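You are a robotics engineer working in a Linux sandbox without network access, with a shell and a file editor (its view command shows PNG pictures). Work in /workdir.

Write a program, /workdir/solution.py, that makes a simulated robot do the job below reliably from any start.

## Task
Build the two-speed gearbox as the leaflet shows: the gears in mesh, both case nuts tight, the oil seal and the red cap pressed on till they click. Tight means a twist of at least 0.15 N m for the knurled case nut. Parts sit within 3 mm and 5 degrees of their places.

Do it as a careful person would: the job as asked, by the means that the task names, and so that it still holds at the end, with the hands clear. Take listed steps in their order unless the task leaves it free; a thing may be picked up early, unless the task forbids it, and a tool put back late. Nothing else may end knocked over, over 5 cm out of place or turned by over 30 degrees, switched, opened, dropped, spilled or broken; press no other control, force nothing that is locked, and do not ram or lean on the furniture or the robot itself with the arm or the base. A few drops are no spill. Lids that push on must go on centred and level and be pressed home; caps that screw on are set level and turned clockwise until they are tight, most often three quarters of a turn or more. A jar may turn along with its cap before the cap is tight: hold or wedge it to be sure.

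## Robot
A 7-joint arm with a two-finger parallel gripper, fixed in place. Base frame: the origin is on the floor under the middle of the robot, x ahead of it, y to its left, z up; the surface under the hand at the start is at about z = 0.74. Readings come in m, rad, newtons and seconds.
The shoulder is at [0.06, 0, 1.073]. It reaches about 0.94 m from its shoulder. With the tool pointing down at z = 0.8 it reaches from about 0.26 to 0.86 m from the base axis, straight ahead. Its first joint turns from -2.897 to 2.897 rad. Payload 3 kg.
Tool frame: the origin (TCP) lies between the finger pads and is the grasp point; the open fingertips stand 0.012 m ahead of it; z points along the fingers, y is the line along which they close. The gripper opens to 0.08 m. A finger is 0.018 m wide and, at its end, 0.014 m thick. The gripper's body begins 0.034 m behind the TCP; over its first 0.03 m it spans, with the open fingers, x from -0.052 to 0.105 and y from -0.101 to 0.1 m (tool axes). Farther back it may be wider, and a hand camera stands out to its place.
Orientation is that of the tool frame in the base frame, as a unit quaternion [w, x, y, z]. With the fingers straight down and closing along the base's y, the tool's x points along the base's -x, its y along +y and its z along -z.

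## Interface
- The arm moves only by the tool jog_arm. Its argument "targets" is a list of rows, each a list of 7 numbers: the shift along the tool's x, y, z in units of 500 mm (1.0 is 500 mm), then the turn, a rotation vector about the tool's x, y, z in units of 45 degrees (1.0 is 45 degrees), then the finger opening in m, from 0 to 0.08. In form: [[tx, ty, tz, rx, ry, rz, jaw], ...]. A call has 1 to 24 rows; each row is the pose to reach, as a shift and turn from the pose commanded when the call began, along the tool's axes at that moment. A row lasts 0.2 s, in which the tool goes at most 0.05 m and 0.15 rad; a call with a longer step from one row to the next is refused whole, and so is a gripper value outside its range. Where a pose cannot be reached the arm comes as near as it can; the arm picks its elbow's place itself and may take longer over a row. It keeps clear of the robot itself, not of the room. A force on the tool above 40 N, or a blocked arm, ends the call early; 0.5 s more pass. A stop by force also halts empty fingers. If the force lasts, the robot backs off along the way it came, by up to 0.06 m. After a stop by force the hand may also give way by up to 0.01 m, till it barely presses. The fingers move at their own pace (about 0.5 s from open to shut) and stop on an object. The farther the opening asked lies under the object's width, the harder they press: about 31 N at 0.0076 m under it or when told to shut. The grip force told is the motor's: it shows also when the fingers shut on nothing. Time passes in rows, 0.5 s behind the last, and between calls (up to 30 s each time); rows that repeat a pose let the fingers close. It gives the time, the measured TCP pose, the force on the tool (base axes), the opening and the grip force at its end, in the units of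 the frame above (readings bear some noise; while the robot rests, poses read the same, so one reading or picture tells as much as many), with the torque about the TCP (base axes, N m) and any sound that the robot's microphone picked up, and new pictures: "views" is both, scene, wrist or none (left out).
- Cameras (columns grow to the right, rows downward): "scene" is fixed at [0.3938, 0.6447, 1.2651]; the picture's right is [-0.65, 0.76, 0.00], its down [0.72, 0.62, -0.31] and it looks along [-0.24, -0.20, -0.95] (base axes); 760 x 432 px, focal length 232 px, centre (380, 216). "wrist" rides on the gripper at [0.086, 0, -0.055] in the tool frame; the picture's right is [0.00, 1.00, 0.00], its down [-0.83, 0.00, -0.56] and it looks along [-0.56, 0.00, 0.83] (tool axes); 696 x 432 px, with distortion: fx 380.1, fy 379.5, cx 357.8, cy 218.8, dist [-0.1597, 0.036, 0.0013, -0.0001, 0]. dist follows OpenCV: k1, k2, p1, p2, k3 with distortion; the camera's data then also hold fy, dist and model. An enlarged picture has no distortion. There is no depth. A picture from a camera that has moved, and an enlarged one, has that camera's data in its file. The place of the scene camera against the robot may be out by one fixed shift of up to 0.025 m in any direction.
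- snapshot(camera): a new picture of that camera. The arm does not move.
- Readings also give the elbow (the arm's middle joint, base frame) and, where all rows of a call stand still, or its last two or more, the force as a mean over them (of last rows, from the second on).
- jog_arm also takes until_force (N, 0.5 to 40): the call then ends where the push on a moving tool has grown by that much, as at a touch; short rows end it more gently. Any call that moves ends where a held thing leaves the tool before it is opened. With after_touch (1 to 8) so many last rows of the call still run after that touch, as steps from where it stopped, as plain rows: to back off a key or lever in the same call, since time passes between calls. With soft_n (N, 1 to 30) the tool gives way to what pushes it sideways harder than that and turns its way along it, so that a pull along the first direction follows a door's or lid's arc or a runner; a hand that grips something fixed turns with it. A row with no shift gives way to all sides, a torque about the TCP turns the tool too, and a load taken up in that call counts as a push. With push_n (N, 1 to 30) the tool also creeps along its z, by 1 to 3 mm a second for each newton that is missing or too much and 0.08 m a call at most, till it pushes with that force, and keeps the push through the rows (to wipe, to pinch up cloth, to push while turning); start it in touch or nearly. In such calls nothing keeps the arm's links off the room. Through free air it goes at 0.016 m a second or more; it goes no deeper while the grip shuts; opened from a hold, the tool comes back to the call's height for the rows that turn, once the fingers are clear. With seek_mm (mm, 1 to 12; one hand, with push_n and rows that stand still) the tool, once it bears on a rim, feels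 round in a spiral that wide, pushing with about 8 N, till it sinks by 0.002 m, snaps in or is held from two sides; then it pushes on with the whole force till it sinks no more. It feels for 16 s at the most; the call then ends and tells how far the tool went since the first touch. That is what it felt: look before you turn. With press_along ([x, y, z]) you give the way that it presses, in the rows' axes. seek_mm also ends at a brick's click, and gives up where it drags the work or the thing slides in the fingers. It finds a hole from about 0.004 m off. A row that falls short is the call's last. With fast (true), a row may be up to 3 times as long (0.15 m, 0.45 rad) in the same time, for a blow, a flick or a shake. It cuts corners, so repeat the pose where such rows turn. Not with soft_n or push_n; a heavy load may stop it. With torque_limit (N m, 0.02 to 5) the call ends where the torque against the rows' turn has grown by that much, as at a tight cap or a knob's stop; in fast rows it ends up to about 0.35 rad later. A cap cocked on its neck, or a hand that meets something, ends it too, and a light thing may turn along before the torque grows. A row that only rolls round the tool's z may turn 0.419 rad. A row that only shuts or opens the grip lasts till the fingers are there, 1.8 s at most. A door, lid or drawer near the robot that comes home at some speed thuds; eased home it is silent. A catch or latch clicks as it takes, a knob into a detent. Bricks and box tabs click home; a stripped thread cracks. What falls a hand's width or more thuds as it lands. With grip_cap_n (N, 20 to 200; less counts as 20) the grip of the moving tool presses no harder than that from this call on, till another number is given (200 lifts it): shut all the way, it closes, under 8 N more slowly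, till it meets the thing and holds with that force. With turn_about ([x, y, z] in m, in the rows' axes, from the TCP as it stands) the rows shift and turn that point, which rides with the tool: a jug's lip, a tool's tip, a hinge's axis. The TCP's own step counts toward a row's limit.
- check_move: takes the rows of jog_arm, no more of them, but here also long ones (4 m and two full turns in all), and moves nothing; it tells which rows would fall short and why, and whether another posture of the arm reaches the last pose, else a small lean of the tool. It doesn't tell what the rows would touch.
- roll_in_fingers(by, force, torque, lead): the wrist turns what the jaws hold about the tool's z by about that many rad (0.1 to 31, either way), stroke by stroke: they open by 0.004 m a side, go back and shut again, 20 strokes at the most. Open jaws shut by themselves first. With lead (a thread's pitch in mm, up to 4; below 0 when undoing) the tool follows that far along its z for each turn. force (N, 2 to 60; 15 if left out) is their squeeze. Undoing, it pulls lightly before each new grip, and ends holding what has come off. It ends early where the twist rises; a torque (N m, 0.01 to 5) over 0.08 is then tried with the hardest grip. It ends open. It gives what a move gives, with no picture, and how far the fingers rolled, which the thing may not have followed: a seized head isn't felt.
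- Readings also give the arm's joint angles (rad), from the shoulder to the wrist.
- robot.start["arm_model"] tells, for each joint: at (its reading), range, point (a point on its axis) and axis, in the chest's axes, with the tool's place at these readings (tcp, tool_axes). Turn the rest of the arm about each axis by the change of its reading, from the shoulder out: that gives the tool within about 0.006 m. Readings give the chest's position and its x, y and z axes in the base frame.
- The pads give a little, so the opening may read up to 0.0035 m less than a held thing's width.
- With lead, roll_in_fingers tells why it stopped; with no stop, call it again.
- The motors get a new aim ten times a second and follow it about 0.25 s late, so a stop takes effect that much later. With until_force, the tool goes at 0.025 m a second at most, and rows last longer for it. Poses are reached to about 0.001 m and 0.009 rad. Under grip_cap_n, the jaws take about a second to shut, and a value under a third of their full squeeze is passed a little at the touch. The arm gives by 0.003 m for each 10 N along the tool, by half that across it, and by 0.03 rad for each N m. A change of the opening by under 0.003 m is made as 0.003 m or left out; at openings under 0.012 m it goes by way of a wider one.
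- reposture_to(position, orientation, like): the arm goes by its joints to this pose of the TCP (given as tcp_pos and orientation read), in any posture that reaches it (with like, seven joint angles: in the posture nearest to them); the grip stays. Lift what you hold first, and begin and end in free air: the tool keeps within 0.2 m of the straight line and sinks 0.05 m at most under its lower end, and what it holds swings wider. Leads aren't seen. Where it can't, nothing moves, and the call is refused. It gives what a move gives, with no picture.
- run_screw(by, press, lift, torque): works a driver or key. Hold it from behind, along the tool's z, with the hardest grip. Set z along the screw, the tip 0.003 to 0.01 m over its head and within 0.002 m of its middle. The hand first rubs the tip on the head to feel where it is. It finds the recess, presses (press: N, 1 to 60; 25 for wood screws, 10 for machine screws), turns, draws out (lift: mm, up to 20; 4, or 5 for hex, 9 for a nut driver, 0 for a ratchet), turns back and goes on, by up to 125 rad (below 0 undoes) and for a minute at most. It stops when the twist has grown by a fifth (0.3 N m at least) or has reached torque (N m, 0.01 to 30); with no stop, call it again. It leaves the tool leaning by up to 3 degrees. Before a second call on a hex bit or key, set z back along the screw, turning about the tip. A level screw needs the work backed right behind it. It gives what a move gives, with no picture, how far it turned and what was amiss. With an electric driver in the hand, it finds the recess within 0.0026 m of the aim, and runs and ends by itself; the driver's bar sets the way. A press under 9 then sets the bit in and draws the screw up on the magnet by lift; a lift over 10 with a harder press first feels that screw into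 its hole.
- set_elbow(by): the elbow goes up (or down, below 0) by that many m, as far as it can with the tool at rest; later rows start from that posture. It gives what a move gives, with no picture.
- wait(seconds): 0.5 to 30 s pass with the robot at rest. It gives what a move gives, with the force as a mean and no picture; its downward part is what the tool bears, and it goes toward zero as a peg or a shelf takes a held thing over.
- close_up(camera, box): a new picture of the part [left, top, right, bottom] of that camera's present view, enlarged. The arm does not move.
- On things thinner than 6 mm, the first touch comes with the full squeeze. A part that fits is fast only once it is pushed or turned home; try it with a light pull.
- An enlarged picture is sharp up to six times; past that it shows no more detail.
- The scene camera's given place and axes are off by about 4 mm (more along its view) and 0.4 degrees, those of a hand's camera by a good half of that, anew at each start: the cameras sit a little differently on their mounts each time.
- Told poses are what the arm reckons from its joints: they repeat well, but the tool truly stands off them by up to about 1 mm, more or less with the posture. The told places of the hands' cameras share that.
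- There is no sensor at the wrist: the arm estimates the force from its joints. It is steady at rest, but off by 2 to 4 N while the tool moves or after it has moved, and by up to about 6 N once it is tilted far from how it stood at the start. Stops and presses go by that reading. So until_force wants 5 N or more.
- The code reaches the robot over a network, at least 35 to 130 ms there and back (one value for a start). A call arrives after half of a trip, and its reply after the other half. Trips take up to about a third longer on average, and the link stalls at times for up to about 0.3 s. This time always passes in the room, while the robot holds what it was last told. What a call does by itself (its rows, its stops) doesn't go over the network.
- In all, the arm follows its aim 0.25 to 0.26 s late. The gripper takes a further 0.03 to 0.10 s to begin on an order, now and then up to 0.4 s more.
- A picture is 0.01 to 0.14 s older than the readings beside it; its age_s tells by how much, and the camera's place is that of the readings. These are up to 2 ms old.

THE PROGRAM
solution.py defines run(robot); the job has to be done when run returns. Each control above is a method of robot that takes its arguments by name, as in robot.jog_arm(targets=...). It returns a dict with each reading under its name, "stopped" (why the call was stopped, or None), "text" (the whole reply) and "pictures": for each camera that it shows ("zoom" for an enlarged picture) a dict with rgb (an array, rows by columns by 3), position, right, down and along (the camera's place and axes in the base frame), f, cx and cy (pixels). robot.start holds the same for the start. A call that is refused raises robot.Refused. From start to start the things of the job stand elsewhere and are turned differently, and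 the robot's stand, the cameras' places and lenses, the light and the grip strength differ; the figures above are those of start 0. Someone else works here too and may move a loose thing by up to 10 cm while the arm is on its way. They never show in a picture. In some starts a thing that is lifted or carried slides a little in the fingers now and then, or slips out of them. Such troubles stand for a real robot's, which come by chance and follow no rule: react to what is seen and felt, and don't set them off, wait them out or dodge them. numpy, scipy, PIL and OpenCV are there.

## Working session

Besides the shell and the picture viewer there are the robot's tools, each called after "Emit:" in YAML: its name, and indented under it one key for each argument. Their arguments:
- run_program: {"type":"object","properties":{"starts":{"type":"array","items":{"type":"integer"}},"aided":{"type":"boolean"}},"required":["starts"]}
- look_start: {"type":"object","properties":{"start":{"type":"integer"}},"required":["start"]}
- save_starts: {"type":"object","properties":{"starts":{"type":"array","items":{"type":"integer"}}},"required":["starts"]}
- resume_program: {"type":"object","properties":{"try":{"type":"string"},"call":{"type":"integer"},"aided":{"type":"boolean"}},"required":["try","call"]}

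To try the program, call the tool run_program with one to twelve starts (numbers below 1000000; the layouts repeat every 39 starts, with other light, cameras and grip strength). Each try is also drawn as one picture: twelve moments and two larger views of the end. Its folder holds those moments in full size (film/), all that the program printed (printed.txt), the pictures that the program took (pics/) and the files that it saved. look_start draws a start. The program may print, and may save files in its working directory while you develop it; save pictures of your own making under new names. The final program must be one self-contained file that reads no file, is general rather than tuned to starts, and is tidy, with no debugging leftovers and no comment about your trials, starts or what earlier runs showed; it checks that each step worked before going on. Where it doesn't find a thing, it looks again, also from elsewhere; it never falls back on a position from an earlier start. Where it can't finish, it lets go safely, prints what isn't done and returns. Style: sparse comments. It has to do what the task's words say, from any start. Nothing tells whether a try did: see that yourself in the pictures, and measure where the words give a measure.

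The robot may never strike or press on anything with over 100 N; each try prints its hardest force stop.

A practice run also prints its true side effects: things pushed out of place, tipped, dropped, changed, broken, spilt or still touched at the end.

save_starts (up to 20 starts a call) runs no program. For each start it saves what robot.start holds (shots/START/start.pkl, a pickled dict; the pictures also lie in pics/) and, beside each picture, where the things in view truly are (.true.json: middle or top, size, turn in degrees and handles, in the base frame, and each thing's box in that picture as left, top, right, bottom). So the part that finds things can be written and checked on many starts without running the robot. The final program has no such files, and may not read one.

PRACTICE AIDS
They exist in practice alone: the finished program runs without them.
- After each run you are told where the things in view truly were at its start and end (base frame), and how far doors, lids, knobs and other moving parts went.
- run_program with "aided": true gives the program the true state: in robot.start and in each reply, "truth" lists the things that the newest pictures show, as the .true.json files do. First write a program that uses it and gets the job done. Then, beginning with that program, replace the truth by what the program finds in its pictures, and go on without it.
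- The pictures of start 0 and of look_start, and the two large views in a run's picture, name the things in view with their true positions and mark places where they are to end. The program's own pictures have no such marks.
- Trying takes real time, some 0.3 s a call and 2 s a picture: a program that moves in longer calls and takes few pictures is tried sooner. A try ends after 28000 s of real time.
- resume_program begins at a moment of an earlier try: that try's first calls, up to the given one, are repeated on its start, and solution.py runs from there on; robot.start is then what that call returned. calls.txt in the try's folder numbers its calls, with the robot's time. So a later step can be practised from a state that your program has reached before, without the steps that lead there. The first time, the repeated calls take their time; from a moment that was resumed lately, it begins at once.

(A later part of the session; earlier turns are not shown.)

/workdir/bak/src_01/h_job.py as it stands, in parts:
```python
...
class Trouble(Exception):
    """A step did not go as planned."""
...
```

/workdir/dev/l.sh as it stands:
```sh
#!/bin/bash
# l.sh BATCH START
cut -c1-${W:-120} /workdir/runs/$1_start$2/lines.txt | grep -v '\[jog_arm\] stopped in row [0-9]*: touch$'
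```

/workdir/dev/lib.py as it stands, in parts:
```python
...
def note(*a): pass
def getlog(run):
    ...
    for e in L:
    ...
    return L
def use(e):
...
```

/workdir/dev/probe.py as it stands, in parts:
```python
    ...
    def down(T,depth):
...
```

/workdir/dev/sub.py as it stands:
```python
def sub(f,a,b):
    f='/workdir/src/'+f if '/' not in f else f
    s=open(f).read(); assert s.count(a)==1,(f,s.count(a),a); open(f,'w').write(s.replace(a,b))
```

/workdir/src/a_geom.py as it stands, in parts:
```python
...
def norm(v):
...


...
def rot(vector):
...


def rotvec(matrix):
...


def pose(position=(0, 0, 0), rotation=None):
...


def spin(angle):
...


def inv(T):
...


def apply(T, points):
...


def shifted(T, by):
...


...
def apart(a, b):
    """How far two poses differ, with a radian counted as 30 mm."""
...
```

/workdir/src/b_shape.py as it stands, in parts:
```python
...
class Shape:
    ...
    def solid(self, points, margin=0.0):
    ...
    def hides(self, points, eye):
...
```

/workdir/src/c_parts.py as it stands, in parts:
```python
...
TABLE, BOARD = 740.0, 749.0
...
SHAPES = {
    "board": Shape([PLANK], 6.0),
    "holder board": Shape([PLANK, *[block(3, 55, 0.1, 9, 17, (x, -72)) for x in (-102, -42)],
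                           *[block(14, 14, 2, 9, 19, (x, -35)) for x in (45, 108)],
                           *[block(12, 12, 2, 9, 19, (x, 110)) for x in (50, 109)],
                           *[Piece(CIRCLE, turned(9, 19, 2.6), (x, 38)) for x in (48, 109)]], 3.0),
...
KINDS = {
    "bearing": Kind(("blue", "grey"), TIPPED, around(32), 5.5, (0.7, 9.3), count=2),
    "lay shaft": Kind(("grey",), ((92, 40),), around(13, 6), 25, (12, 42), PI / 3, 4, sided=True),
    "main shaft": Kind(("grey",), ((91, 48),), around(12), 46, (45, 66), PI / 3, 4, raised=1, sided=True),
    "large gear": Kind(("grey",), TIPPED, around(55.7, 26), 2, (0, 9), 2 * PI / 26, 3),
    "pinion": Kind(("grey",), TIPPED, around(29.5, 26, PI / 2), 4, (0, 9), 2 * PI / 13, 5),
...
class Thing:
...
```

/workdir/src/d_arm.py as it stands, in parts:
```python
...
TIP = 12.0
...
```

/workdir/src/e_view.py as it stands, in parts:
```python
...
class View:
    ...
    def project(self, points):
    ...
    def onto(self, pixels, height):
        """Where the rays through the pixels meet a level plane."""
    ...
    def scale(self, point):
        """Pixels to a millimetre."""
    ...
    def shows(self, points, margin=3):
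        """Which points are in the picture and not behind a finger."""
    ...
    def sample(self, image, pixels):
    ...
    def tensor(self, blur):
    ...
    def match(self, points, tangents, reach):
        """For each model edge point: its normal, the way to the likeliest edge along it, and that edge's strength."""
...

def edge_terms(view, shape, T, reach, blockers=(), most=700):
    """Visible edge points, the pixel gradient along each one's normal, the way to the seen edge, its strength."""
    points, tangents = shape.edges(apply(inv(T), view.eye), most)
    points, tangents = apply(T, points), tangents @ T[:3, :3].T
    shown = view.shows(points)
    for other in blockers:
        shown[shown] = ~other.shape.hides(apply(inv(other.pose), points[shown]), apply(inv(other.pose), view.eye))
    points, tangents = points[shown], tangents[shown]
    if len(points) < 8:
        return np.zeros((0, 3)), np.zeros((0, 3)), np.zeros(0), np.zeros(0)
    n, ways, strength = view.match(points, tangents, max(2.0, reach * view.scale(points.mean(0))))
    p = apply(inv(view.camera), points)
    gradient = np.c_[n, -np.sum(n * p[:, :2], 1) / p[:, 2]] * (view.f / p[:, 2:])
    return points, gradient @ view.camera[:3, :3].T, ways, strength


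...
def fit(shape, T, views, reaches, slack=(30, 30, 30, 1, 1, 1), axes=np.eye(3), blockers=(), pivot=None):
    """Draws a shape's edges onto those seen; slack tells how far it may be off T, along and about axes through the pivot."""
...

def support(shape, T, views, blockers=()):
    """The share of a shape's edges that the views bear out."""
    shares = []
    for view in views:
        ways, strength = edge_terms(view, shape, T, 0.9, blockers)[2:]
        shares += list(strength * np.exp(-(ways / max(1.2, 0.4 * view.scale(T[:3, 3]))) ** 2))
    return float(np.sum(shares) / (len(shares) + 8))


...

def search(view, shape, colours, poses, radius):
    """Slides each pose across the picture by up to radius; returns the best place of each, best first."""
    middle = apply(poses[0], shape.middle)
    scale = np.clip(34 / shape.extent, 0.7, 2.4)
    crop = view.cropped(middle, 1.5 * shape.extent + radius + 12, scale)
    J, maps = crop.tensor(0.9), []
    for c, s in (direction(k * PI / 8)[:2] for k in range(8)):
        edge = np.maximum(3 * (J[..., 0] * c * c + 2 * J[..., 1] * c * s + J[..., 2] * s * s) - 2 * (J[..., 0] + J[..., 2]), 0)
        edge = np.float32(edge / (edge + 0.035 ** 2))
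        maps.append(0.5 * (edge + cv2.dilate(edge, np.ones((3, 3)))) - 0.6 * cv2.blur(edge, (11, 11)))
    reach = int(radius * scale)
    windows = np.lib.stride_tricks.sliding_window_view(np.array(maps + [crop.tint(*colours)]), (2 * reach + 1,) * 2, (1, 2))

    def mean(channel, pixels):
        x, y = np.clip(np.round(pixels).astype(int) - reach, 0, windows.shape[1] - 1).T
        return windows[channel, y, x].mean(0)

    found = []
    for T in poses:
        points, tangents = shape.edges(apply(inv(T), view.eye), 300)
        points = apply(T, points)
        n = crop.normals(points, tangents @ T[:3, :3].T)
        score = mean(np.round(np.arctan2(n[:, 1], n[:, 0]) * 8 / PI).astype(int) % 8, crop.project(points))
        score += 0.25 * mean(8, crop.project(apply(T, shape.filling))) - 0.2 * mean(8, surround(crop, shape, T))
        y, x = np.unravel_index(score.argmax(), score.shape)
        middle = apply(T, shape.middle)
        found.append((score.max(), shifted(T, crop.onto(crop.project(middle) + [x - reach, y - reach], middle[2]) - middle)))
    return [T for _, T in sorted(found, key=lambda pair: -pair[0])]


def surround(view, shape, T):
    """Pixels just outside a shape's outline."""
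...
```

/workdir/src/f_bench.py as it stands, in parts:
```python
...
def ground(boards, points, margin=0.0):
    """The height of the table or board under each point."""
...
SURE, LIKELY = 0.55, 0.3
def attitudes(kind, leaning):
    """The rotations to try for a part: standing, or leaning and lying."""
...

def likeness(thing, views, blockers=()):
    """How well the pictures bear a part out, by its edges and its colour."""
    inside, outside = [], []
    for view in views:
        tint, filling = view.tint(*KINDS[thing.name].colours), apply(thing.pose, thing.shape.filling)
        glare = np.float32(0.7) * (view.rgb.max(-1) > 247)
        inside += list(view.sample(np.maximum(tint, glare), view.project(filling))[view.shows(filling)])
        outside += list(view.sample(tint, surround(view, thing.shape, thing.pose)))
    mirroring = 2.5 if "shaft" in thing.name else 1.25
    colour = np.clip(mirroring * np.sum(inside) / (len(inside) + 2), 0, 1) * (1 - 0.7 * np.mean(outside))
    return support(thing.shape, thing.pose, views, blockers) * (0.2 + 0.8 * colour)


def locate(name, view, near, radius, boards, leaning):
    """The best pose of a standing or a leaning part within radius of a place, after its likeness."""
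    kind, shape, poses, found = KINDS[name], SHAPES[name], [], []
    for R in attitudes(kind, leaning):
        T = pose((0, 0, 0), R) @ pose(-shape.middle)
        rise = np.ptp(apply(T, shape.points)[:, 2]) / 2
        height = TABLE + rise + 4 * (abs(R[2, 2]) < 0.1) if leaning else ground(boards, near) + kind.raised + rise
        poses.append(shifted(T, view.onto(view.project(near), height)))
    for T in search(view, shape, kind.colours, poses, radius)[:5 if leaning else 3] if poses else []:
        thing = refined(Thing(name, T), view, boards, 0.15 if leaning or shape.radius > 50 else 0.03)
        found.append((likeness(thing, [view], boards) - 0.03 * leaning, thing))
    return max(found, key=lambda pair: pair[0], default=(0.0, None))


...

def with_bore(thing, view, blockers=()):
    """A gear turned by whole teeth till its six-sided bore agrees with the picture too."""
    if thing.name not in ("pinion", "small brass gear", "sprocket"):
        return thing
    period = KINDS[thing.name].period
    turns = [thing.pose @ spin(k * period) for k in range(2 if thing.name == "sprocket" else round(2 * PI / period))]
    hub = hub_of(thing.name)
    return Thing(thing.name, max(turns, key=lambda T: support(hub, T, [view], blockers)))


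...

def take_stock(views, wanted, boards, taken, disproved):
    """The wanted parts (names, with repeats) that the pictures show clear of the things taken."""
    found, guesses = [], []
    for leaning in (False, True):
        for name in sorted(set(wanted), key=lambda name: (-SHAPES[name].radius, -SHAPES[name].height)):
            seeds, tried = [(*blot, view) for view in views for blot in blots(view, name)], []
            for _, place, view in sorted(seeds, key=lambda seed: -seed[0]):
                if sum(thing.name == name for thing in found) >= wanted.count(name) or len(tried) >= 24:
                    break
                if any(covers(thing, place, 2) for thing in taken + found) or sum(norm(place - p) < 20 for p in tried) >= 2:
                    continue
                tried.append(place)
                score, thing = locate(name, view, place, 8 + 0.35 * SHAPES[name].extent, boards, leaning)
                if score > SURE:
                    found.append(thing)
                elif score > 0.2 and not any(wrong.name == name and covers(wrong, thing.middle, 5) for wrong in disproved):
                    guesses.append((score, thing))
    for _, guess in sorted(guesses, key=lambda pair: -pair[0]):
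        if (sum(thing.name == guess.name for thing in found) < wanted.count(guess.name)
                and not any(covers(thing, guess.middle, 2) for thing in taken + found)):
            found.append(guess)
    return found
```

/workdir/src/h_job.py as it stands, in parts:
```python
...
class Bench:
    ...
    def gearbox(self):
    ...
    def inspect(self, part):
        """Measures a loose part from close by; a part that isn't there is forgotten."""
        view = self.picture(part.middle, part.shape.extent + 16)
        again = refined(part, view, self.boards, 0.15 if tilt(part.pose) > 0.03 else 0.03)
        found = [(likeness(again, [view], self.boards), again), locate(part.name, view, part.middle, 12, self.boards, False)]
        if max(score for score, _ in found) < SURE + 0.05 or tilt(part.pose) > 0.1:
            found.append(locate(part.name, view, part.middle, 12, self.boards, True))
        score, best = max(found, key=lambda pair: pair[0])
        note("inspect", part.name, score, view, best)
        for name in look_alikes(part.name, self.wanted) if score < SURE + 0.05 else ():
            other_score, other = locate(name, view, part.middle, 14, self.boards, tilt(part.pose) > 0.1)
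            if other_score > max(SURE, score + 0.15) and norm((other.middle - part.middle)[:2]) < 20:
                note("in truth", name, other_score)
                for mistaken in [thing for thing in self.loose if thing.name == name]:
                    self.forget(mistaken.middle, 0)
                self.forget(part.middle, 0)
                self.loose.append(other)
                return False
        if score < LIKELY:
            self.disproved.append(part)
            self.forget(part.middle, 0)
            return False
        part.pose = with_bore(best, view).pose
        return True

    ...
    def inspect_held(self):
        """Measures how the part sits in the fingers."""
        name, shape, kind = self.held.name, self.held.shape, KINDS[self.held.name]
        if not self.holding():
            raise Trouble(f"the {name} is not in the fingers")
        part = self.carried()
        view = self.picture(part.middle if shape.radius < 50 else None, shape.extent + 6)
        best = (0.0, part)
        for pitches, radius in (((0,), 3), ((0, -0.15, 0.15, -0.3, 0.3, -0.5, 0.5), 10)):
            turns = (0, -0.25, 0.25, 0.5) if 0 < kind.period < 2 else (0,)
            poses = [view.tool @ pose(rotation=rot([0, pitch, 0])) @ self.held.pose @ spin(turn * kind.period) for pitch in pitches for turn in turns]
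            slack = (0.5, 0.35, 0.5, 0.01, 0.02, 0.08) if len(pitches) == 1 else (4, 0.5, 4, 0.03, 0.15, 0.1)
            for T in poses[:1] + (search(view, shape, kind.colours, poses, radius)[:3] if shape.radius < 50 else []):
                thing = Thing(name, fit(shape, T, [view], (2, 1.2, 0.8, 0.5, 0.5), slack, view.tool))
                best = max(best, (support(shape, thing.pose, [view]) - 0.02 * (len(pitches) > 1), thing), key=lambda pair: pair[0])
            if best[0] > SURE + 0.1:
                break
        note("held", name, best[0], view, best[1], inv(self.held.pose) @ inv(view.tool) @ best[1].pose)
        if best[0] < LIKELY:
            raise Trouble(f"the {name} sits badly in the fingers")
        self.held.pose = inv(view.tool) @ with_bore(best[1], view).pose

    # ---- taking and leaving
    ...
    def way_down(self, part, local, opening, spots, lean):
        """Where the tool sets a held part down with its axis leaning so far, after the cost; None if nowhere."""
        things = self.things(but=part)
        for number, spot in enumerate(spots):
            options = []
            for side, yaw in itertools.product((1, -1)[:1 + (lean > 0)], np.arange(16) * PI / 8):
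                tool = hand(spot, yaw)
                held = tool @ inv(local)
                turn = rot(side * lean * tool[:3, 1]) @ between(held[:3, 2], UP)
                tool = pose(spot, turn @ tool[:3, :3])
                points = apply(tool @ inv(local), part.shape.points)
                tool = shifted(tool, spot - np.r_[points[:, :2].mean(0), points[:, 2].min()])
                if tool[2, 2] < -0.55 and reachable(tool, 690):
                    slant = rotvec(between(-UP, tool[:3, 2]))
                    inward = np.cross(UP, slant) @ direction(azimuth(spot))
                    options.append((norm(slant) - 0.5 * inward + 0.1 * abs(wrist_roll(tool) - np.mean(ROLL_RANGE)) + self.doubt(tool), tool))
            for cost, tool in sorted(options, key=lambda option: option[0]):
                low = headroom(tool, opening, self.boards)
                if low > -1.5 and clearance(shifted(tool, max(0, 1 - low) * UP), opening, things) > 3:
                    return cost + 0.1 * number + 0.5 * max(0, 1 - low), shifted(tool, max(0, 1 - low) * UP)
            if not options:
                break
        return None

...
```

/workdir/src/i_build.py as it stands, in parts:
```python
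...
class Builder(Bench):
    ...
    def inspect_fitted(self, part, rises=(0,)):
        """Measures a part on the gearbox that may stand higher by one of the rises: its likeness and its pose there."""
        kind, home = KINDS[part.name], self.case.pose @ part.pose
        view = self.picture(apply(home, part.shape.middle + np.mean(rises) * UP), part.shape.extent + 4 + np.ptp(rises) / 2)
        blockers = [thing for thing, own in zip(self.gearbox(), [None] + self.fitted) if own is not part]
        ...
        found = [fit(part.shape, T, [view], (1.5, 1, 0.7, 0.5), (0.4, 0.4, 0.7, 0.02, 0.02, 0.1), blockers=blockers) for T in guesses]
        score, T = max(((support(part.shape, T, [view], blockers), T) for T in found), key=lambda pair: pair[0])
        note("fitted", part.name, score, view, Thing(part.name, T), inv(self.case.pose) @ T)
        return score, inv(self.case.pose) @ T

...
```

```bash
cd /workdir && python3 - <<'E'
exec(open('dev/sub.py').read())
sub('e_view.py','''    shown = view.shows(points)
    for other in blockers:
        shown[shown] = ~other.shape.hides(apply(inv(other.pose), points[shown]), apply(inv(other.pose), view.eye))
    points, tangents = points[shown], tangents[shown]
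''','''    shown = in_sight(view, points, blockers)
    points, tangents = points[shown], tangents[shown]
''')
sub('e_view.py','''def edge_terms(''','''def in_sight(view, points, blockers):
    shown = view.shows(points)
    for other in blockers:
        shown[shown] = ~other.shape.hides(apply(inv(other.pose), points[shown]), apply(inv(other.pose), view.eye))
    return shown


def edge_terms(''')
sub('e_view.py','''def search(view, shape, colours, poses, radius):
    """Slides each pose across the picture by up to radius; returns the best place of each, best first."""
''','''def search(view, shape, colours, poses, radius, explained=()):
    """Slides each pose across the picture by up to radius, blind to the explained edge points; returns each one's best place, best first."""
''')
sub('e_view.py','''    J, maps = crop.tensor(0.9), []
''','''    J, maps = crop.tensor(0.9).copy(), []
    for x, y in np.round(crop.project(np.reshape(explained, (-1, 3)))).astype(int).tolist():
        cv2.circle(J, (x, y), 2, (0, 0, 0), -1)
''')
sub('f_bench.py','''def likeness(thing, views, blockers=()):
    """How well the pictures bear a part out, by its edges and its colour."""
    inside, outside = [], []
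    for view in views:
        tint, filling = view.tint(*KINDS[thing.name].colours), apply(thing.pose, thing.shape.filling)
        glare = np.float32(0.7) * (view.rgb.max(-1) > 247)
        inside += list(view.sample(np.maximum(tint, glare), view.project(filling))[view.shows(filling)])
        outside += list(view.sample(tint, surround(view, thing.shape, thing.pose)))
    mirroring = 2.5 if "shaft" in thing.name else 1.25
    colour = np.clip(mirroring * np.sum(inside) / (len(inside) + 2), 0, 1) * (1 - 0.7 * np.mean(outside))
    return support(thing.shape, thing.pose, views, blockers) * (0.2 + 0.8 * colour)
''','''def own_colour(thing, views, blockers=()):
    """The share of a part that shows in its colour."""
    shares, filling = [], apply(thing.pose, thing.shape.filling)
    for view in views:
        tint = np.maximum(view.tint(*KINDS[thing.name].colours), np.float32(0.7) * (view.rgb.max(-1) > 247))
        shares += list(view.sample(tint, view.project(filling))[in_sight(view, filling, blockers)])
    return float(np.sum(shares) / (len(shares) + 2))


def likeness(thing, view, blockers=()):
    """How well a picture bears out a part on the bench, by its edges and by its colour against the ground."""
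    outside = view.sample(view.tint(*KINDS[thing.name].colours), surround(view, thing.shape, thing.pose)).mean()
    colour = min(1.0, (2.5 if "shaft" in thing.name else 1.25) * own_colour(thing, [view])) * (1 - 0.7 * outside)
    return support(thing.shape, thing.pose, [view], blockers) * (0.2 + 0.8 * colour)


def presence(thing, views, blockers):
    """How well the pictures bear out a part on the gearbox, where the ground may have its colour."""
    colour = own_colour(thing, views, blockers) / (0.68 if thing.name == "gasket" else 0.4)
    return support(thing.shape, thing.pose, views, blockers) * min(1.0, colour) ** 2
''')
sub('f_bench.py',"likeness(thing, [view], boards) - 0.03","likeness(thing, view, boards) - 0.03")
sub('h_job.py',"likeness(again, [view], self.boards)","likeness(again, view, self.boards)")
sub('f_bench.py','''def take_stock(''','''def rummage(name, views, gearbox):
    """The best pose of a part that lies anyhow on the gearbox, after its presence; the first views look steeply down."""
    kind, shape, case, seeds, found = KINDS[name], SHAPES[name], gearbox[0], [], []
    top = max(thing.skin[:, 2].max() for thing in gearbox if "shaft" not in thing.name)
    for view in views[:2]:
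        seen = [edge_terms(view, thing.shape, thing.pose, 0.6, [t for t in gearbox if t is not thing], 3000) for thing in gearbox]
        explained = np.vstack([points[strength > 0.3] for points, _, _, strength in seen])
        for height in np.arange(TABLE + 22, top, 28):
            poses = [pose((*case.pose[:2, 3], height), R) @ pose(-shape.middle) for R in attitudes(kind, False) + attitudes(kind, True)]
            for T in search(view, shape, kind.colours, poses, 80, explained)[:6]:
                middle = apply(T, shape.middle)
                seeds += [shifted(T, view.onto(view.project(middle), height + up) - middle) for up in np.arange(-18, 19, 3)]
    reaches = (8, 5, 3.5, 2.5, 1.5, 1, 0.7)[2 * (shape.radius < 50):]
    seeds.sort(key=lambda T: -support(shape, T, views, (), 2 * reaches[0] / 3) * (0.3 + own_colour(Thing(name, T), views)))
    for T in seeds:
        if len(found) < 16 and not clashes(Thing(name, T), gearbox, 3.0) and all(apart(T, seed) > 5 for _, _, seed in found):
            thing = Thing(name, fit(shape, T, views, reaches, (9, 9, 9, 0.3, 0.3, 0.3), blockers=gearbox))
            found.append((presence(thing, views, gearbox) * (not clashes(thing, gearbox, 1.2)), thing, T))
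    return max(found, key=lambda entry: entry[0], default=(0.0, None))[:2]


def clashes(thing, others, depth):
    """Whether a thing reaches that deep into one of the others, or lies where its like does."""
    skin = thing.skin
    return any(other.shape.solid(apply(inv(other.pose), skin), depth).mean() > 0.03
               or (other.name == thing.name and norm(other.middle - thing.middle) < 6) for other in others)


def take_stock(''')
sub('e_view.py','''def support(shape, T, views, blockers=()):
    """The share of a shape's edges that the views bear out."""
    shares = []
    for view in views:
        ways, strength = edge_terms(view, shape, T, 0.9, blockers)[2:]
        shares += list(strength * np.exp(-(ways / max(1.2, 0.4 * view.scale(T[:3, 3]))) ** 2))
''','''def support(shape, T, views, blockers=(), reach=0.9):
    """The share of a shape's edges that the views bear out."""
    shares = []
    for view in views:
        ways, strength = edge_terms(view, shape, T, reach, blockers)[2:]
        shares += list(strength * np.exp(-(ways / max(1.2, 0.45 * reach * view.scale(T[:3, 3]))) ** 2))
''')
sub('i_build.py',"""        score, T = max(((support(part.shape, T, [view], blockers), T) for T in found), key=lambda pair: pair[0])
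        note("fitted",""","""        score, T = max(((presence(Thing(part.name, T), [view], blockers), T) for T in found), key=lambda pair: pair[0])
        note("fitted",""")
sub('h_job.py','''        best = (0.0, part)
        for pitches, radius in (((0,), 3), ((0, -0.15, 0.15, -0.3, 0.3, -0.5, 0.5), 10)):
            turns = (0, -0.25, 0.25, 0.5) if 0 < kind.period < 2 else (0,)
            poses = [view.tool @ pose(rotation=rot([0, pitch, 0])) @ self.held.pose @ spin(turn * kind.period) for pitch in pitches for turn in turns]
            slack = (0.5, 0.35, 0.5, 0.01, 0.02, 0.08) if len(pitches) == 1 else (4, 0.5, 4, 0.03, 0.15, 0.1)
            for T in poses[:1] + (search(view, shape, kind.colours, poses, radius)[:3] if shape.radius < 50 else []):
                thing = Thing(name, fit(shape, T, [view], (2, 1.2, 0.8, 0.5, 0.5), slack, view.tool))
                best = max(best, (support(shape, thing.pose, [view]) - 0.02 * (len(pitches) > 1), thing), key=lambda pair: pair[0])
            if best[0] > SURE + 0.1:
                break
        note("held", name, best[0], view, best[1], inv(self.held.pose) @ inv(view.tool) @ best[1].pose)
        if best[0] < LIKELY:
            raise Trouble(f"the {name} sits badly in the fingers")
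        self.held.pose = inv(view.tool) @ with_bore(best[1], view).pose
''','''        score, part = in_fingers(self.held, view)
        note("held", name, score, view, part, inv(self.held.pose) @ inv(view.tool) @ part.pose)
        if score < 0.45:
            raise Trouble(f"the {name} sits badly in the fingers")
        self.held.pose = inv(view.tool) @ with_bore(part, view).pose
''')
sub('h_job.py',"name, shape, kind = self.held.name, self.held.shape, KINDS[self.held.name]","name, shape = self.held.name, self.held.shape")
sub('f_bench.py','''def with_bore(''','''def in_fingers(held, view):
    """A held part fitted to a picture, after its score; it may have slid and swung between the pads."""
    shape, kind, best = held.shape, KINDS[held.name], (-1.0, None)
    wide, turns = shape.radius > 50, (0, -0.25, 0.25, 0.5) if 0 < kind.period < 2 else (0,)
    pivot = apply(inv(held.pose), (0, 0, TIP - 3)) if wide else None
    for slid in (False, True):
        pitches = np.array((0, -0.15, 0.15, -0.3, 0.3, -0.5, 0.5)[:1 + 6 * slid]) * (0.35 if wide else 1)
        poses = [view.tool @ pose(rotation=rot([0, pitch, swing])) @ held.pose @ spin(turn * kind.period)
                 for pitch in pitches for turn in turns for swing in (0, -0.05, 0.05, -0.1, 0.1)[:1 + 4 * (wide and slid)]]
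        slack = (4, 1.5 if wide else 0.5, 4, 0.03, 0.15, 0.1) if slid else (0.5, 0.35, 0.5, 0.01, 0.02, 0.08)
        for T in poses if wide else poses[:1] + search(view, shape, kind.colours, poses, 10 if slid else 3)[:3]:
            T = fit(shape, T, [view], (5, 3, 2, 1.2, 0.8, 0.5, 0.5)[2 * (not wide):], slack, view.tool, pivot=pivot)
            best = max(best, (support(shape, T, [view]) - 0.02 * slid, Thing(held.name, T)), key=lambda pair: pair[0])
        if best[0] > SURE + 0.1:
            break
    return best


def with_bore(''')
sub('h_job.py',"if low > -1.5 and","if low > -4 and")
E
cat runs/0[23]*/lines.txt | grep " held#" | sed 's/.*held#[0-9]* //' | python3 -c "
import sys,re,collections
d=collections.defaultdict(list)
for l in sys.stdin:
    m=re.match(r'([a-z ]+) ([0-9.]+)',l);d[m[1]].append(float(m[2]))
for k,v in d.items(): print(k,len(v),sorted(v)[:4])"
python3 - <<'E'
exec(open('/workdir/dev/lib.py').read())
import re
for run in ('031_start3','030_start3','030_start8','028_start4','028_start0'):
  for e in getlog(run):
    if e['what']=='held' and e['name'] in('gasket','cover'):
        n=[float(x) for x in re.findall(r'-?\d+\.\d+',e['text'])];D=pose(n[1:4],rot(np.radians(n[4:7])));v=use(e)
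        held=Thing(e['name'],inv(v.tool)@e['pose']@inv(D));t=time.time();s,p=in_fingers(held,v);E=inv(held.pose)@inv(v.tool)@p.pose
        print(run,e['text'],'->','%.2f'%s,E[:3,3],np.degrees(rotvec(E)),'%.1fs'%(time.time()-t))
E
```

```text
031_start3 gasket 0.41 0.19 1.45 0.42 | 0.7 -0.1 -2.0 -> 0.73 [-0.76  2.64  0.08] [-0.68 -0.6  -3.16] 0.1s
031_start3 cover 0.69 -0.45 -0.09 1.25 | -0.1 0.0 0.1 -> 0.68 [-0.45 -0.09  1.25] [-0.1  0.   0.1] 0.1s
031_start3 cover 0.69 -0.18 0.06 -0.02 | 0.1 0.3 0.0 -> 0.69 [-0.18  0.06 -0.03] [ 0.11  0.3  -0.  ] 0.1s
031_start3 cover 0.70 -2.65 0.11 -0.33 | 0.1 3.5 0.0 -> 0.71 [-2.64  0.11 -0.32] [0.1  3.48 0.  ] 0.1s
031_start3 cover 0.70 -0.30 -0.02 0.78 | 0.0 0.0 0.1 -> 0.69 [-0.3  -0.02  0.78] [ 0.01 -0.    0.09] 0.1s
031_start3 cover 0.70 -0.22 -0.08 -0.01 | -0.1 0.3 -0.1 -> 0.70 [-0.22 -0.09 -0.01] [-0.11  0.3  -0.1 ] 0.1s
031_start3 cover 0.71 -1.15 -0.02 -0.05 | -0.0 1.6 0.1 -> 0.70 [-1.17 -0.03 -0.04] [-0.    1.6   0.09] 0.1s
031_start3 cover 0.70 -0.10 -0.12 0.77 | -0.1 0.1 0.4 -> 0.70 [-0.1  -0.12  0.77] [-0.1   0.1   0.39] 0.1s
031_start3 cover 0.69 -0.12 -0.07 0.02 | -0.1 0.2 0.0 -> 0.69 [-0.12 -0.07  0.02] [-0.1   0.2  -0.01] 0.1s
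031_start3 cover 0.72 -0.24 0.11 0.04 | 0.2 0.3 -0.2 -> 0.71 [-0.23  0.11  0.03] [ 0.2   0.3  -0.22] 0.1s
031_start3 cover 0.71 -0.13 -0.43 0.87 | 0.1 -0.0 0.1 -> 0.70 [-0.13 -0.44  0.86] [0.07 0.   0.08] 0.1s
031_start3 cover 0.70 -0.38 -0.11 -0.04 | -0.1 0.5 -0.1 -> 0.70 [-0.38 -0.12 -0.04] [-0.11  0.5  -0.12] 0.1s
031_start3 cover 0.73 -0.14 0.32 -0.08 | 0.5 0.2 -0.1 -> 0.73 [-0.14  0.33 -0.08] [ 0.51  0.2  -0.09] 0.1s
031_start3 cover 0.71 -0.29 -0.18 0.79 | 0.0 0.1 0.1 -> 0.70 [-0.29 -0.18  0.78] [0.   0.1  0.09] 0.1s
031_start3 cover 0.72 -0.59 -0.22 -0.09 | -0.3 0.8 -0.1 -> 0.72 [-0.59 -0.22 -0.09] [-0.3   0.8  -0.11] 0.1s
031_start3 cover 0.72 -0.14 0.29 -0.07 | 0.4 0.0 -0.2 -> 0.71 [-0.14  0.29 -0.07] [ 0.4  0.  -0.2] 0.1s
031_start3 cover 0.71 -0.16 -0.23 0.75 | 0.0 0.0 0.2 -> 0.70 [-0.16 -0.24  0.75] [-0.02  0.01  0.21] 0.1s
031_start3 cover 0.70 -0.32 -0.14 -0.06 | -0.2 0.4 0.0 -> 0.70 [-0.32 -0.15 -0.06] [-0.21  0.4   0.  ] 0.1s
031_start3 cover 0.70 -0.30 0.03 0.01 | 0.0 0.3 -0.1 -> 0.69 [-0.31  0.03  0.01] [ 0.01  0.3  -0.11] 0.1s
031_start3 cover 0.71 -0.25 0.30 0.43 | 0.1 0.0 0.1 -> 0.70 [-0.25  0.3   0.43] [0.11 0.01 0.1 ] 0.1s
031_start3 cover 0.70 -0.16 0.11 -0.06 | 0.2 0.2 -0.0 -> 0.69 [-0.16  0.11 -0.06] [0.19 0.2  0.  ] 0.1s
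031_start3 cover 0.72 -0.15 -0.07 0.05 | -0.1 0.2 0.0 -> 0.70 [-0.16 -0.07  0.06] [-0.09  0.19 -0.01] 0.1s
031_start3 cover 0.70 -0.02 0.09 0.83 | -0.0 -0.0 0.1 -> 0.70 [-0.02  0.1   0.83] [ 0.02 -0.    0.07] 0.1s
031_start3 cover 0.69 0.18 -0.12 0.03 | -0.2 -0.2 -0.1 -> 0.69 [ 0.18 -0.12  0.03] [-0.19 -0.2  -0.12] 0.1s
031_start3 cover 0.72 -0.24 0.11 0.05 | 0.2 0.4 0.0 -> 0.70 [-0.25  0.11  0.05] [ 0.2   0.4  -0.01] 0.1s
030_start3 gasket 0.78 0.72 -0.12 0.60 | -0.0 -0.1 0.0 -> 0.78 [ 0.72 -0.12  0.6 ] [-0.02 -0.11  0.03] 0.1s
030_start8 gasket 0.68 1.11 0.16 0.01 | -0.1 0.1 -0.2 -> 0.66 [1.12 0.15 0.01] [-0.09  0.09 -0.25] 0.1s
030_start8 cover 0.73 0.54 0.37 -0.02 | -0.4 0.2 0.3 -> 0.72 [ 0.54  0.39 -0.02] [-0.35  0.19  0.29] 0.1s
028_start4 gasket 0.66 -0.02 0.52 -0.11 | -0.0 0.1 0.0 -> 0.67 [-0.02  0.52 -0.1 ] [ 0.01  0.1  -0.01] 0.1s
028_start4 cover 0.59 0.43 0.49 0.29 | -0.3 -0.1 -0.1 -> 0.59 [0.43 0.51 0.28] [-0.25 -0.1  -0.1 ] 1.1s
028_start0 gasket 0.80 0.01 0.49 0.08 | -0.1 0.0 -0.0 -> 0.80 [0.01 0.49 0.08] [-0.1   0.   -0.01] 0.1s
028_start0 cover 0.69 0.44 0.35 0.13 | 0.1 -0.1 -0.0 -> 0.69 [0.45 0.39 0.14] [ 0.16 -0.11 -0.02] 0.1sTraceback (most recent call last):
  File "<string>", line 5, in <module>
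    m=re.match(r'([a-z ]+) ([0-9.]+)',l);d[m[1]].append(float(m[2]))
                                           ~^^^
TypeError: 'NoneType' object is not subscriptable
```

```bash
cd /workdir && cat runs/0[23]*/lines.txt | grep " held#" | sed 's/.*held#[0-9]* //' | python3 -c "
import sys,re,collections
d=collections.defaultdict(list)
for l in sys.stdin:
    m=re.match(r'([a-z ]+) ([0-9.]+)',l)
    if m: d[m[1]].append(float(m[2]))
print(*[f'{k} {len(v)} {sorted(v)[:3]};' for k,v in d.items()])"
cat runs/0[23]*/lines.txt | grep " inspect#" | sed 's/.*inspect#[0-9]* //' | python3 -c "
import sys,re,collections
d=collections.defaultdict(list)
for l in sys.stdin:
    m=re.match(r'([a-z ]+) ([0-9.]+)',l)
    if m and float(m[2])>.38: d[m[1]].append(float(m[2]))
print(*[f'{k} {len(v)} {sorted(v)[:3]};' for k,v in d.items()])"
```

```text
bearing 39 [0.76, 0.78, 0.79]; lay shaft 9 [0.64, 0.65, 0.67]; main shaft 9 [0.59, 0.59, 0.59]; large gear 10 [0.68, 0.7, 0.72]; pinion 11 [0.74, 0.74, 0.75]; spacer 10 [0.83, 0.83, 0.84]; selector ring 10 [0.78, 0.78, 0.78]; small brass gear 8 [0.73, 0.74, 0.74]; large brass gear 10 [0.65, 0.73, 0.74]; washer 8 [0.71, 0.72, 0.72]; dowel 17 [0.7, 0.71, 0.71]; gasket 9 [0.41, 0.6, 0.66]; cover 31 [0.59, 0.61, 0.65]; nut 14 [0.8, 0.81, 0.82]; seal 1 [0.81]; sprocket 1 [0.65]; cap 1 [0.76];
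bearing 48 [0.64, 0.65, 0.67]; lay shaft 17 [0.49, 0.51, 0.52]; large gear 12 [0.53, 0.56, 0.58]; pinion 22 [0.44, 0.57, 0.58]; spacer 16 [0.72, 0.78, 0.79]; selector ring 12 [0.79, 0.79, 0.81]; small brass gear 9 [0.59, 0.6, 0.63]; large brass gear 12 [0.63, 0.65, 0.66]; washer 8 [0.77, 0.78, 0.79]; dowel 17 [0.77, 0.8, 0.81]; gasket 44 [0.45, 0.51, 0.59]; cover 15 [0.49, 0.56, 0.58]; nut 7 [0.72, 0.73, 0.73]; seal 1 [0.8]; sprocket 1 [0.61]; cap 1 [0.79]; main shaft 1 [0.42];
```

```bash
cd /workdir && cat > dev/lint.py <<'E'
import ast,dis,builtins,re,sys
src=open('/workdir/solution.py').read();g={'__name__':'s'};exec(compile(src,'s','exec'),g)
def walk(c):
    yield c
    for k in c.co_consts:
        if hasattr(k,'co_code'): yield from walk(k)
for c in walk(compile(src,'s','exec')):
    for i in dis.get_instructions(c):
        if i.opname=='LOAD_GLOBAL' and i.argval not in g and not hasattr(builtins,i.argval): print('undefined',i.argval,'in',c.co_name)
t=ast.parse(src);defs=set()
for n in ast.walk(t):
    if isinstance(n,ast.FunctionDef): defs.add(n.name)
    if isinstance(n,ast.Attribute) and isinstance(n.ctx,ast.Store): defs.add(n.attr)
    if isinstance(n,ast.AnnAssign): defs.add(n.target.id)
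for n in ast.walk(t):
    if isinstance(n,ast.Attribute) and (isinstance(n.value,ast.Name) and n.value.id in('self','job') or isinstance(n.value,ast.Attribute) and n.value.attr=='arm') and n.attr not in defs: print('no attr',n.attr,n.lineno)
for n in ast.walk(t):
    if isinstance(n,ast.FunctionDef) and len(re.findall(r'\b'+n.name+r'\b',src))<2 and not n.name.startswith('__'): print('unused',n.name)
E
python3 dev/lint.py
```

```text
no attr NORMALS 129
unused run
```

Emit:
run_program:
  starts: [1,8]

```text
start 1: the program ran to its end; ended at 1391 s after 838 calls; force stops 2, the hardest at 40 N; side effects: none; picture: runs/032_start1/film.png
truly, at the start (base frame, m): gearbox case middle [0.447, 0.368, 0.787], turned -113.0 degrees; ball bearing middle [0.263, 0.48, 0.754], turned 171.0 degrees; ball bearing middle [0.277, 0.404, 0.754], turned -148.0 degrees; long main shaft middle [0.289, 0.546, 0.791], turned -41.0 degrees; short lay shaft middle [0.387, 0.704, 0.777], turned -83.0 degrees; large gear middle [0.52, 0.152, 0.753], turned -43.0 degrees; small pinion middle [0.653, 0.045, 0.753], turned -117.0 degrees; black selector ring middle [0.699, 0.362, 0.753], turned -98.0 degrees; bronze spacer middle [0.545, 0.1, 0.755], turned 141.0 degrees; large brass gear middle [0.624, 0.329, 0.753], turned -163.0 degrees; small brass gear middle [0.815, 0.14, 0.752], turned 4.0 degrees; thrust washer middle [0.7, 0.141, 0.758], turned -43.0 degrees; green case gasket middle [0.176, 0.595, 0.758], turned -41.0 degrees; gearbox cover middle [0.29, 0.79, 0.771], turned -78.0 degrees; chain sprocket middle [0.828, 0.235, 0.753], turned 136.0 degrees; knurled case nut middle [0.442, 0.57, 0.755], turned 138.0 degrees
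truly, at the end (base frame, m): gearbox case middle [0.445, 0.367, 0.787], turned -112.0 degrees; green case gasket middle [0.445, 0.367, 0.785], turned -112.0 degrees; gearbox cover middle [0.445, 0.367, 0.809], turned -112.0 degrees; chain sprocket middle [0.453, 0.385, 0.84], turned 169.0 degrees; knurled case nut middle [0.423, 0.313, 0.828], turned 98.0 degrees; knurled case nut middle [0.467, 0.421, 0.828], turned -123.0 degrees; red shaft cap middle [0.453, 0.385, 0.851], turned 48.0 degrees; gear board middle [0.652, 0.192, 0.748], turned -43.0 degrees; gearbox shaft board middle [0.278, 0.602, 0.75], turned -41.0 degrees; gearbox leaflet middle [0.703, 0.607, 0.873], turned -47.0 degrees
835 ==== state 20  t=1387 cpu=109 | 7 troubles

start 8: the program ran to its end; ended at 1247 s after 729 calls; force stops 0; side effects: none; picture: runs/032_start8/film.png
truly, at the start (base frame, m): gearbox case middle [0.555, -0.253, 0.787], turned -90.0 degrees; ball bearing middle [0.403, -0.065, 0.754], turned -15.0 degrees; ball bearing middle [0.356, -0.093, 0.754], turned -50.0 degrees; long main shaft middle [0.468, -0.028, 0.791], turned -91.0 degrees; short lay shaft middle [0.364, -0.14, 0.768], turned -99.0 degrees; large gear middle [0.442, -0.452, 0.753], turned -150.0 degrees; small pinion middle [0.367, -0.46, 0.75], turned 111.0 degrees; black selector ring middle [0.602, -0.369, 0.755], turned 5.0 degrees; bronze spacer middle [0.438, -0.541, 0.755], turned 68.0 degrees; large brass gear middle [0.659, -0.641, 0.753], turned 166.0 degrees; small brass gear middle [0.668, -0.471, 0.753], turned -61.0 degrees; thrust washer middle [0.535, -0.59, 0.758], turned -85.0 degrees; brass dowel middle [0.507, 0.151, 0.76], turned -64.0 degrees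; brass dowel middle [0.428, -0.113, 0.76], turned -142.0 degrees; green case gasket middle [0.432, 0.089, 0.758], turned -91.0 degrees; gearbox cover middle [0.579, 0.088, 0.773], turned -91.0 degrees
truly, at the end (base frame, m): gearbox case middle [0.557, -0.253, 0.787], turned -89.0 degrees; green case gasket middle [0.557, -0.253, 0.785], turned -89.0 degrees; gearbox cover middle [0.557, -0.253, 0.809], turned -89.0 degrees; chain sprocket middle [0.557, -0.233, 0.84], turned -109.0 degrees; knurled case nut middle [0.557, -0.311, 0.828], turned -24.0 degrees; knurled case nut middle [0.556, -0.195, 0.828], turned 155.0 degrees; red shaft cap middle [0.557, -0.233, 0.851], turned -25.0 degrees; gearbox shaft board middle [0.503, 0.017, 0.75], turned -91.0 degrees; gearbox leaflet middle [0.829, -0.257, 0.873], turned -91.0 degrees; gear board middle [0.53, -0.52, 0.748], turned -82.0 degrees
726 ==== state 20  t=1243 cpu=110 | 2 troubles
```

```bash
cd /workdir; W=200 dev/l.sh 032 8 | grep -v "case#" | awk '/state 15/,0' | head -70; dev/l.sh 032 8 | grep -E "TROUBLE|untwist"
```

```text
388 ==== state 15 nut t=630 cpu=73
390 inspect#94 nut 0.74 [ 502.2 -143.9  749.5] tilt 48
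393 gripped nut 20.90 22 32.70
396 held#95 nut 0.83 0.82 -0.05 0.20 | -1.6 1.2 0.5
399 set down nut 11.39 54.53
403 inspect#96 nut 0.83 [567.2  49.5 755.4] tilt 0
405 inspect#97 nut 0.78 [567.   49.2 755.4] tilt 0
408 gripped nut 21.10 22 32.90
411 held#98 nut 0.80 -0.21 0.80 -0.35 | 0.2 0.3 -0.1
415 lower nut 88.70 92.75 [ 0.  -0.1  0. ] -0.20 0.00 1.00 21.10
416 lower nut 88.70 88.75 [ 0.  -0.1  0. ] -0.40 0.40 0.10 21.10
421 fitted#101 nut 0.77 57.30 -0.70 86.63 | 0.5 -0.2 45.7
455 strokes 5.13 0.00 0.21 0.06 0.21 0.13 0.05 0.04 0.10 0.11 0.05 -0.01 0.09 0.04 0.08 0.10 0.04
461 fitted#103 nut 0.77 57.23 -0.12 82.33 | 0.4 0.1 44.2
475 strokes 0.83 0.22 0.05 -0.02 0.08 0.11 0.10
481 fitted#105 nut 0.76 57.51 -0.35 81.31 | 0.2 -0.4 45.6
495 strokes -0.19 0.05 0.08 0.23 0.36 0.17 0.24
501 fitted#107 nut 0.73 57.62 -0.42 80.74 | 0.3 -0.4 45.0
501 ==== state 16 nut t=856 cpu=82
503 inspect#108 nut 0.64 [665.1 135.4 749.9] tilt 53
505 inspect#109 nut 0.56 [667.5 135.7 749.5] tilt 50
507 inspect#110 nut 0.65 [664.  134.8 749.9] tilt 53
509 inspect#111 nut 0.61 [666.  135.3 750. ] tilt 53
511 inspect#112 nut 0.68 [664.  135.1 749.9] tilt 53
513 inspect#113 nut 0.58 [666.4 135.1 749.8] tilt 53
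516 gripped nut 20.30 22 33.10
519 held#114 nut 0.71 0.43 0.29 -1.93 | -0.1 -1.2 0.6
522 set down nut 0.35 14.33
526 inspect#115 nut 0.81 [564.9 109.9 755.4] tilt 0
529 gripped nut 20.70 22 32.50
532 held#116 nut 0.79 0.32 0.56 -0.18 | 0.4 0.0 -0.3
536 lower nut 88.70 88.03 [-0.7  0.3  0. ] 0.30 0.50 -0.30 20.70
541 fitted#119 nut 0.82 -58.57 0.04 86.86 | 0.4 -0.1 58.8
575 strokes 5.36 0.23 0.20 0.04 -0.05 0.17 0.07 0.14 0.06 0.18 0.12 0.19 0.04 0.30 0.20 0.23 0.10
581 fitted#121 nut 0.78 -58.29 0.27 83.12 | -0.2 0.1 61.6
595 strokes 1.62 0.09 0.20 -0.02 0.18 0.11 0.26
601 fitted#123 nut 0.75 -58.11 0.02 82.04 | -0.0 -0.1 61.3
615 strokes 0.54 0.29 0.08 0.14 0.22 0.10 0.30
621 fitted#125 nut 0.76 -58.01 -0.04 81.52 | -0.1 -0.2 61.5
621 ==== state 17 seal t=1088 cpu=99
623 inspect#126 seal 0.79 [ 579.  -529.3  753. ] tilt 0
626 gripped seal 20.50 22 32.50
629 held#127 seal 0.81 0.11 -0.45 -0.27 | -0.2 -0.4 0.0
633 lower seal 92.69 103.18 [0.6 0.5 0. ] 0.70 0.70 -0.70 20.50
634 lower seal 92.69 103.18 [0.6 0.5 0. ] 0.10 -0.70 1.80 20.50
636 lower seal 92.69 103.08 [1.1 1.  0. ] 0.20 -0.40 0.40 20.50
638 lower seal 92.69 102.08 [0. 1. 0.] 0.40 0.00 -1.00 20.50
640 lower seal 92.69 102.58 [ 0.  -0.1  0. ] 0.10 -0.30 1.70 20.50
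642 lower seal 92.69 103.48 [ 1.2 -0.1  0. ] -0.30 -0.60 1.10 20.50
644 lower seal 92.69 101.79 [0.5 2.1 0. ] 1.40 -0.50 0.10 20.50
646 lower seal 92.69 95.89 [-1.   0.4  0. ] 0.90 -0.20 0.50 20.50
648 lower seal 92.69 95.99 [ 0.6 -1.1  0. ] 0.70 0.00 1.90 20.50
650 lower seal 92.69 96.19 [2.2 0.5 0. ] 0.10 -2.10 0.50 20.30
650 TROUBLE the seal does not go in
655 held#129 seal 0.83 -0.83 -0.49 0.55 | -4.7 8.2 -0.6
659 lower seal 94.11 95.31 [ 0.  -0.1  0. ] 0.90 -0.80 5.10 20.30
664 fitted#132 seal 0.79 -19.38 -0.23 89.09 | 0.7 -0.3 103.9
667 press seal 4.00 -1.45 -0.20 0.70 7.20
668 press seal 8.00 -1.75 -1.90 3.70 16.50
669   [jog_arm] heard: snap | None
669 press seal 12.00 -2.75 -5.50 3.90 24.10
674 fitted#134 seal 0.77 -19.16 -0.32 88.19 | 0.6 -0.0 105.2
674 ==== state 18 sprocket t=1164 cpu=105
676 inspect#135 sprocket 0.58 [ 418.7 -653.2  753. ] tilt 0
678 inspect#136 sprocket 0.61 [ 419.  -652.8  753. ] tilt 0
681 gripped sprocket 52.40 51.60 32.80
684 held#137 sprocket 0.69 0.22 -0.11 -0.48 | 0.0 -0.1 0.1
686 fitted#139 main shaft 0.59 -19.54 0.60 30.38 | 0.7 1.3 -139.2
689 lower sprocket 96.90 102.67 [0.2 0.6 0. ] 0.00 -0.30 0.40 52.40
690 lower sprocket 96.90 102.67 [0.2 0.6 0. ] 0.20 -0.60 0.40 52.40
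244 TROUBLE a pose is out of reach
650 TROUBLE the seal does not go in
```

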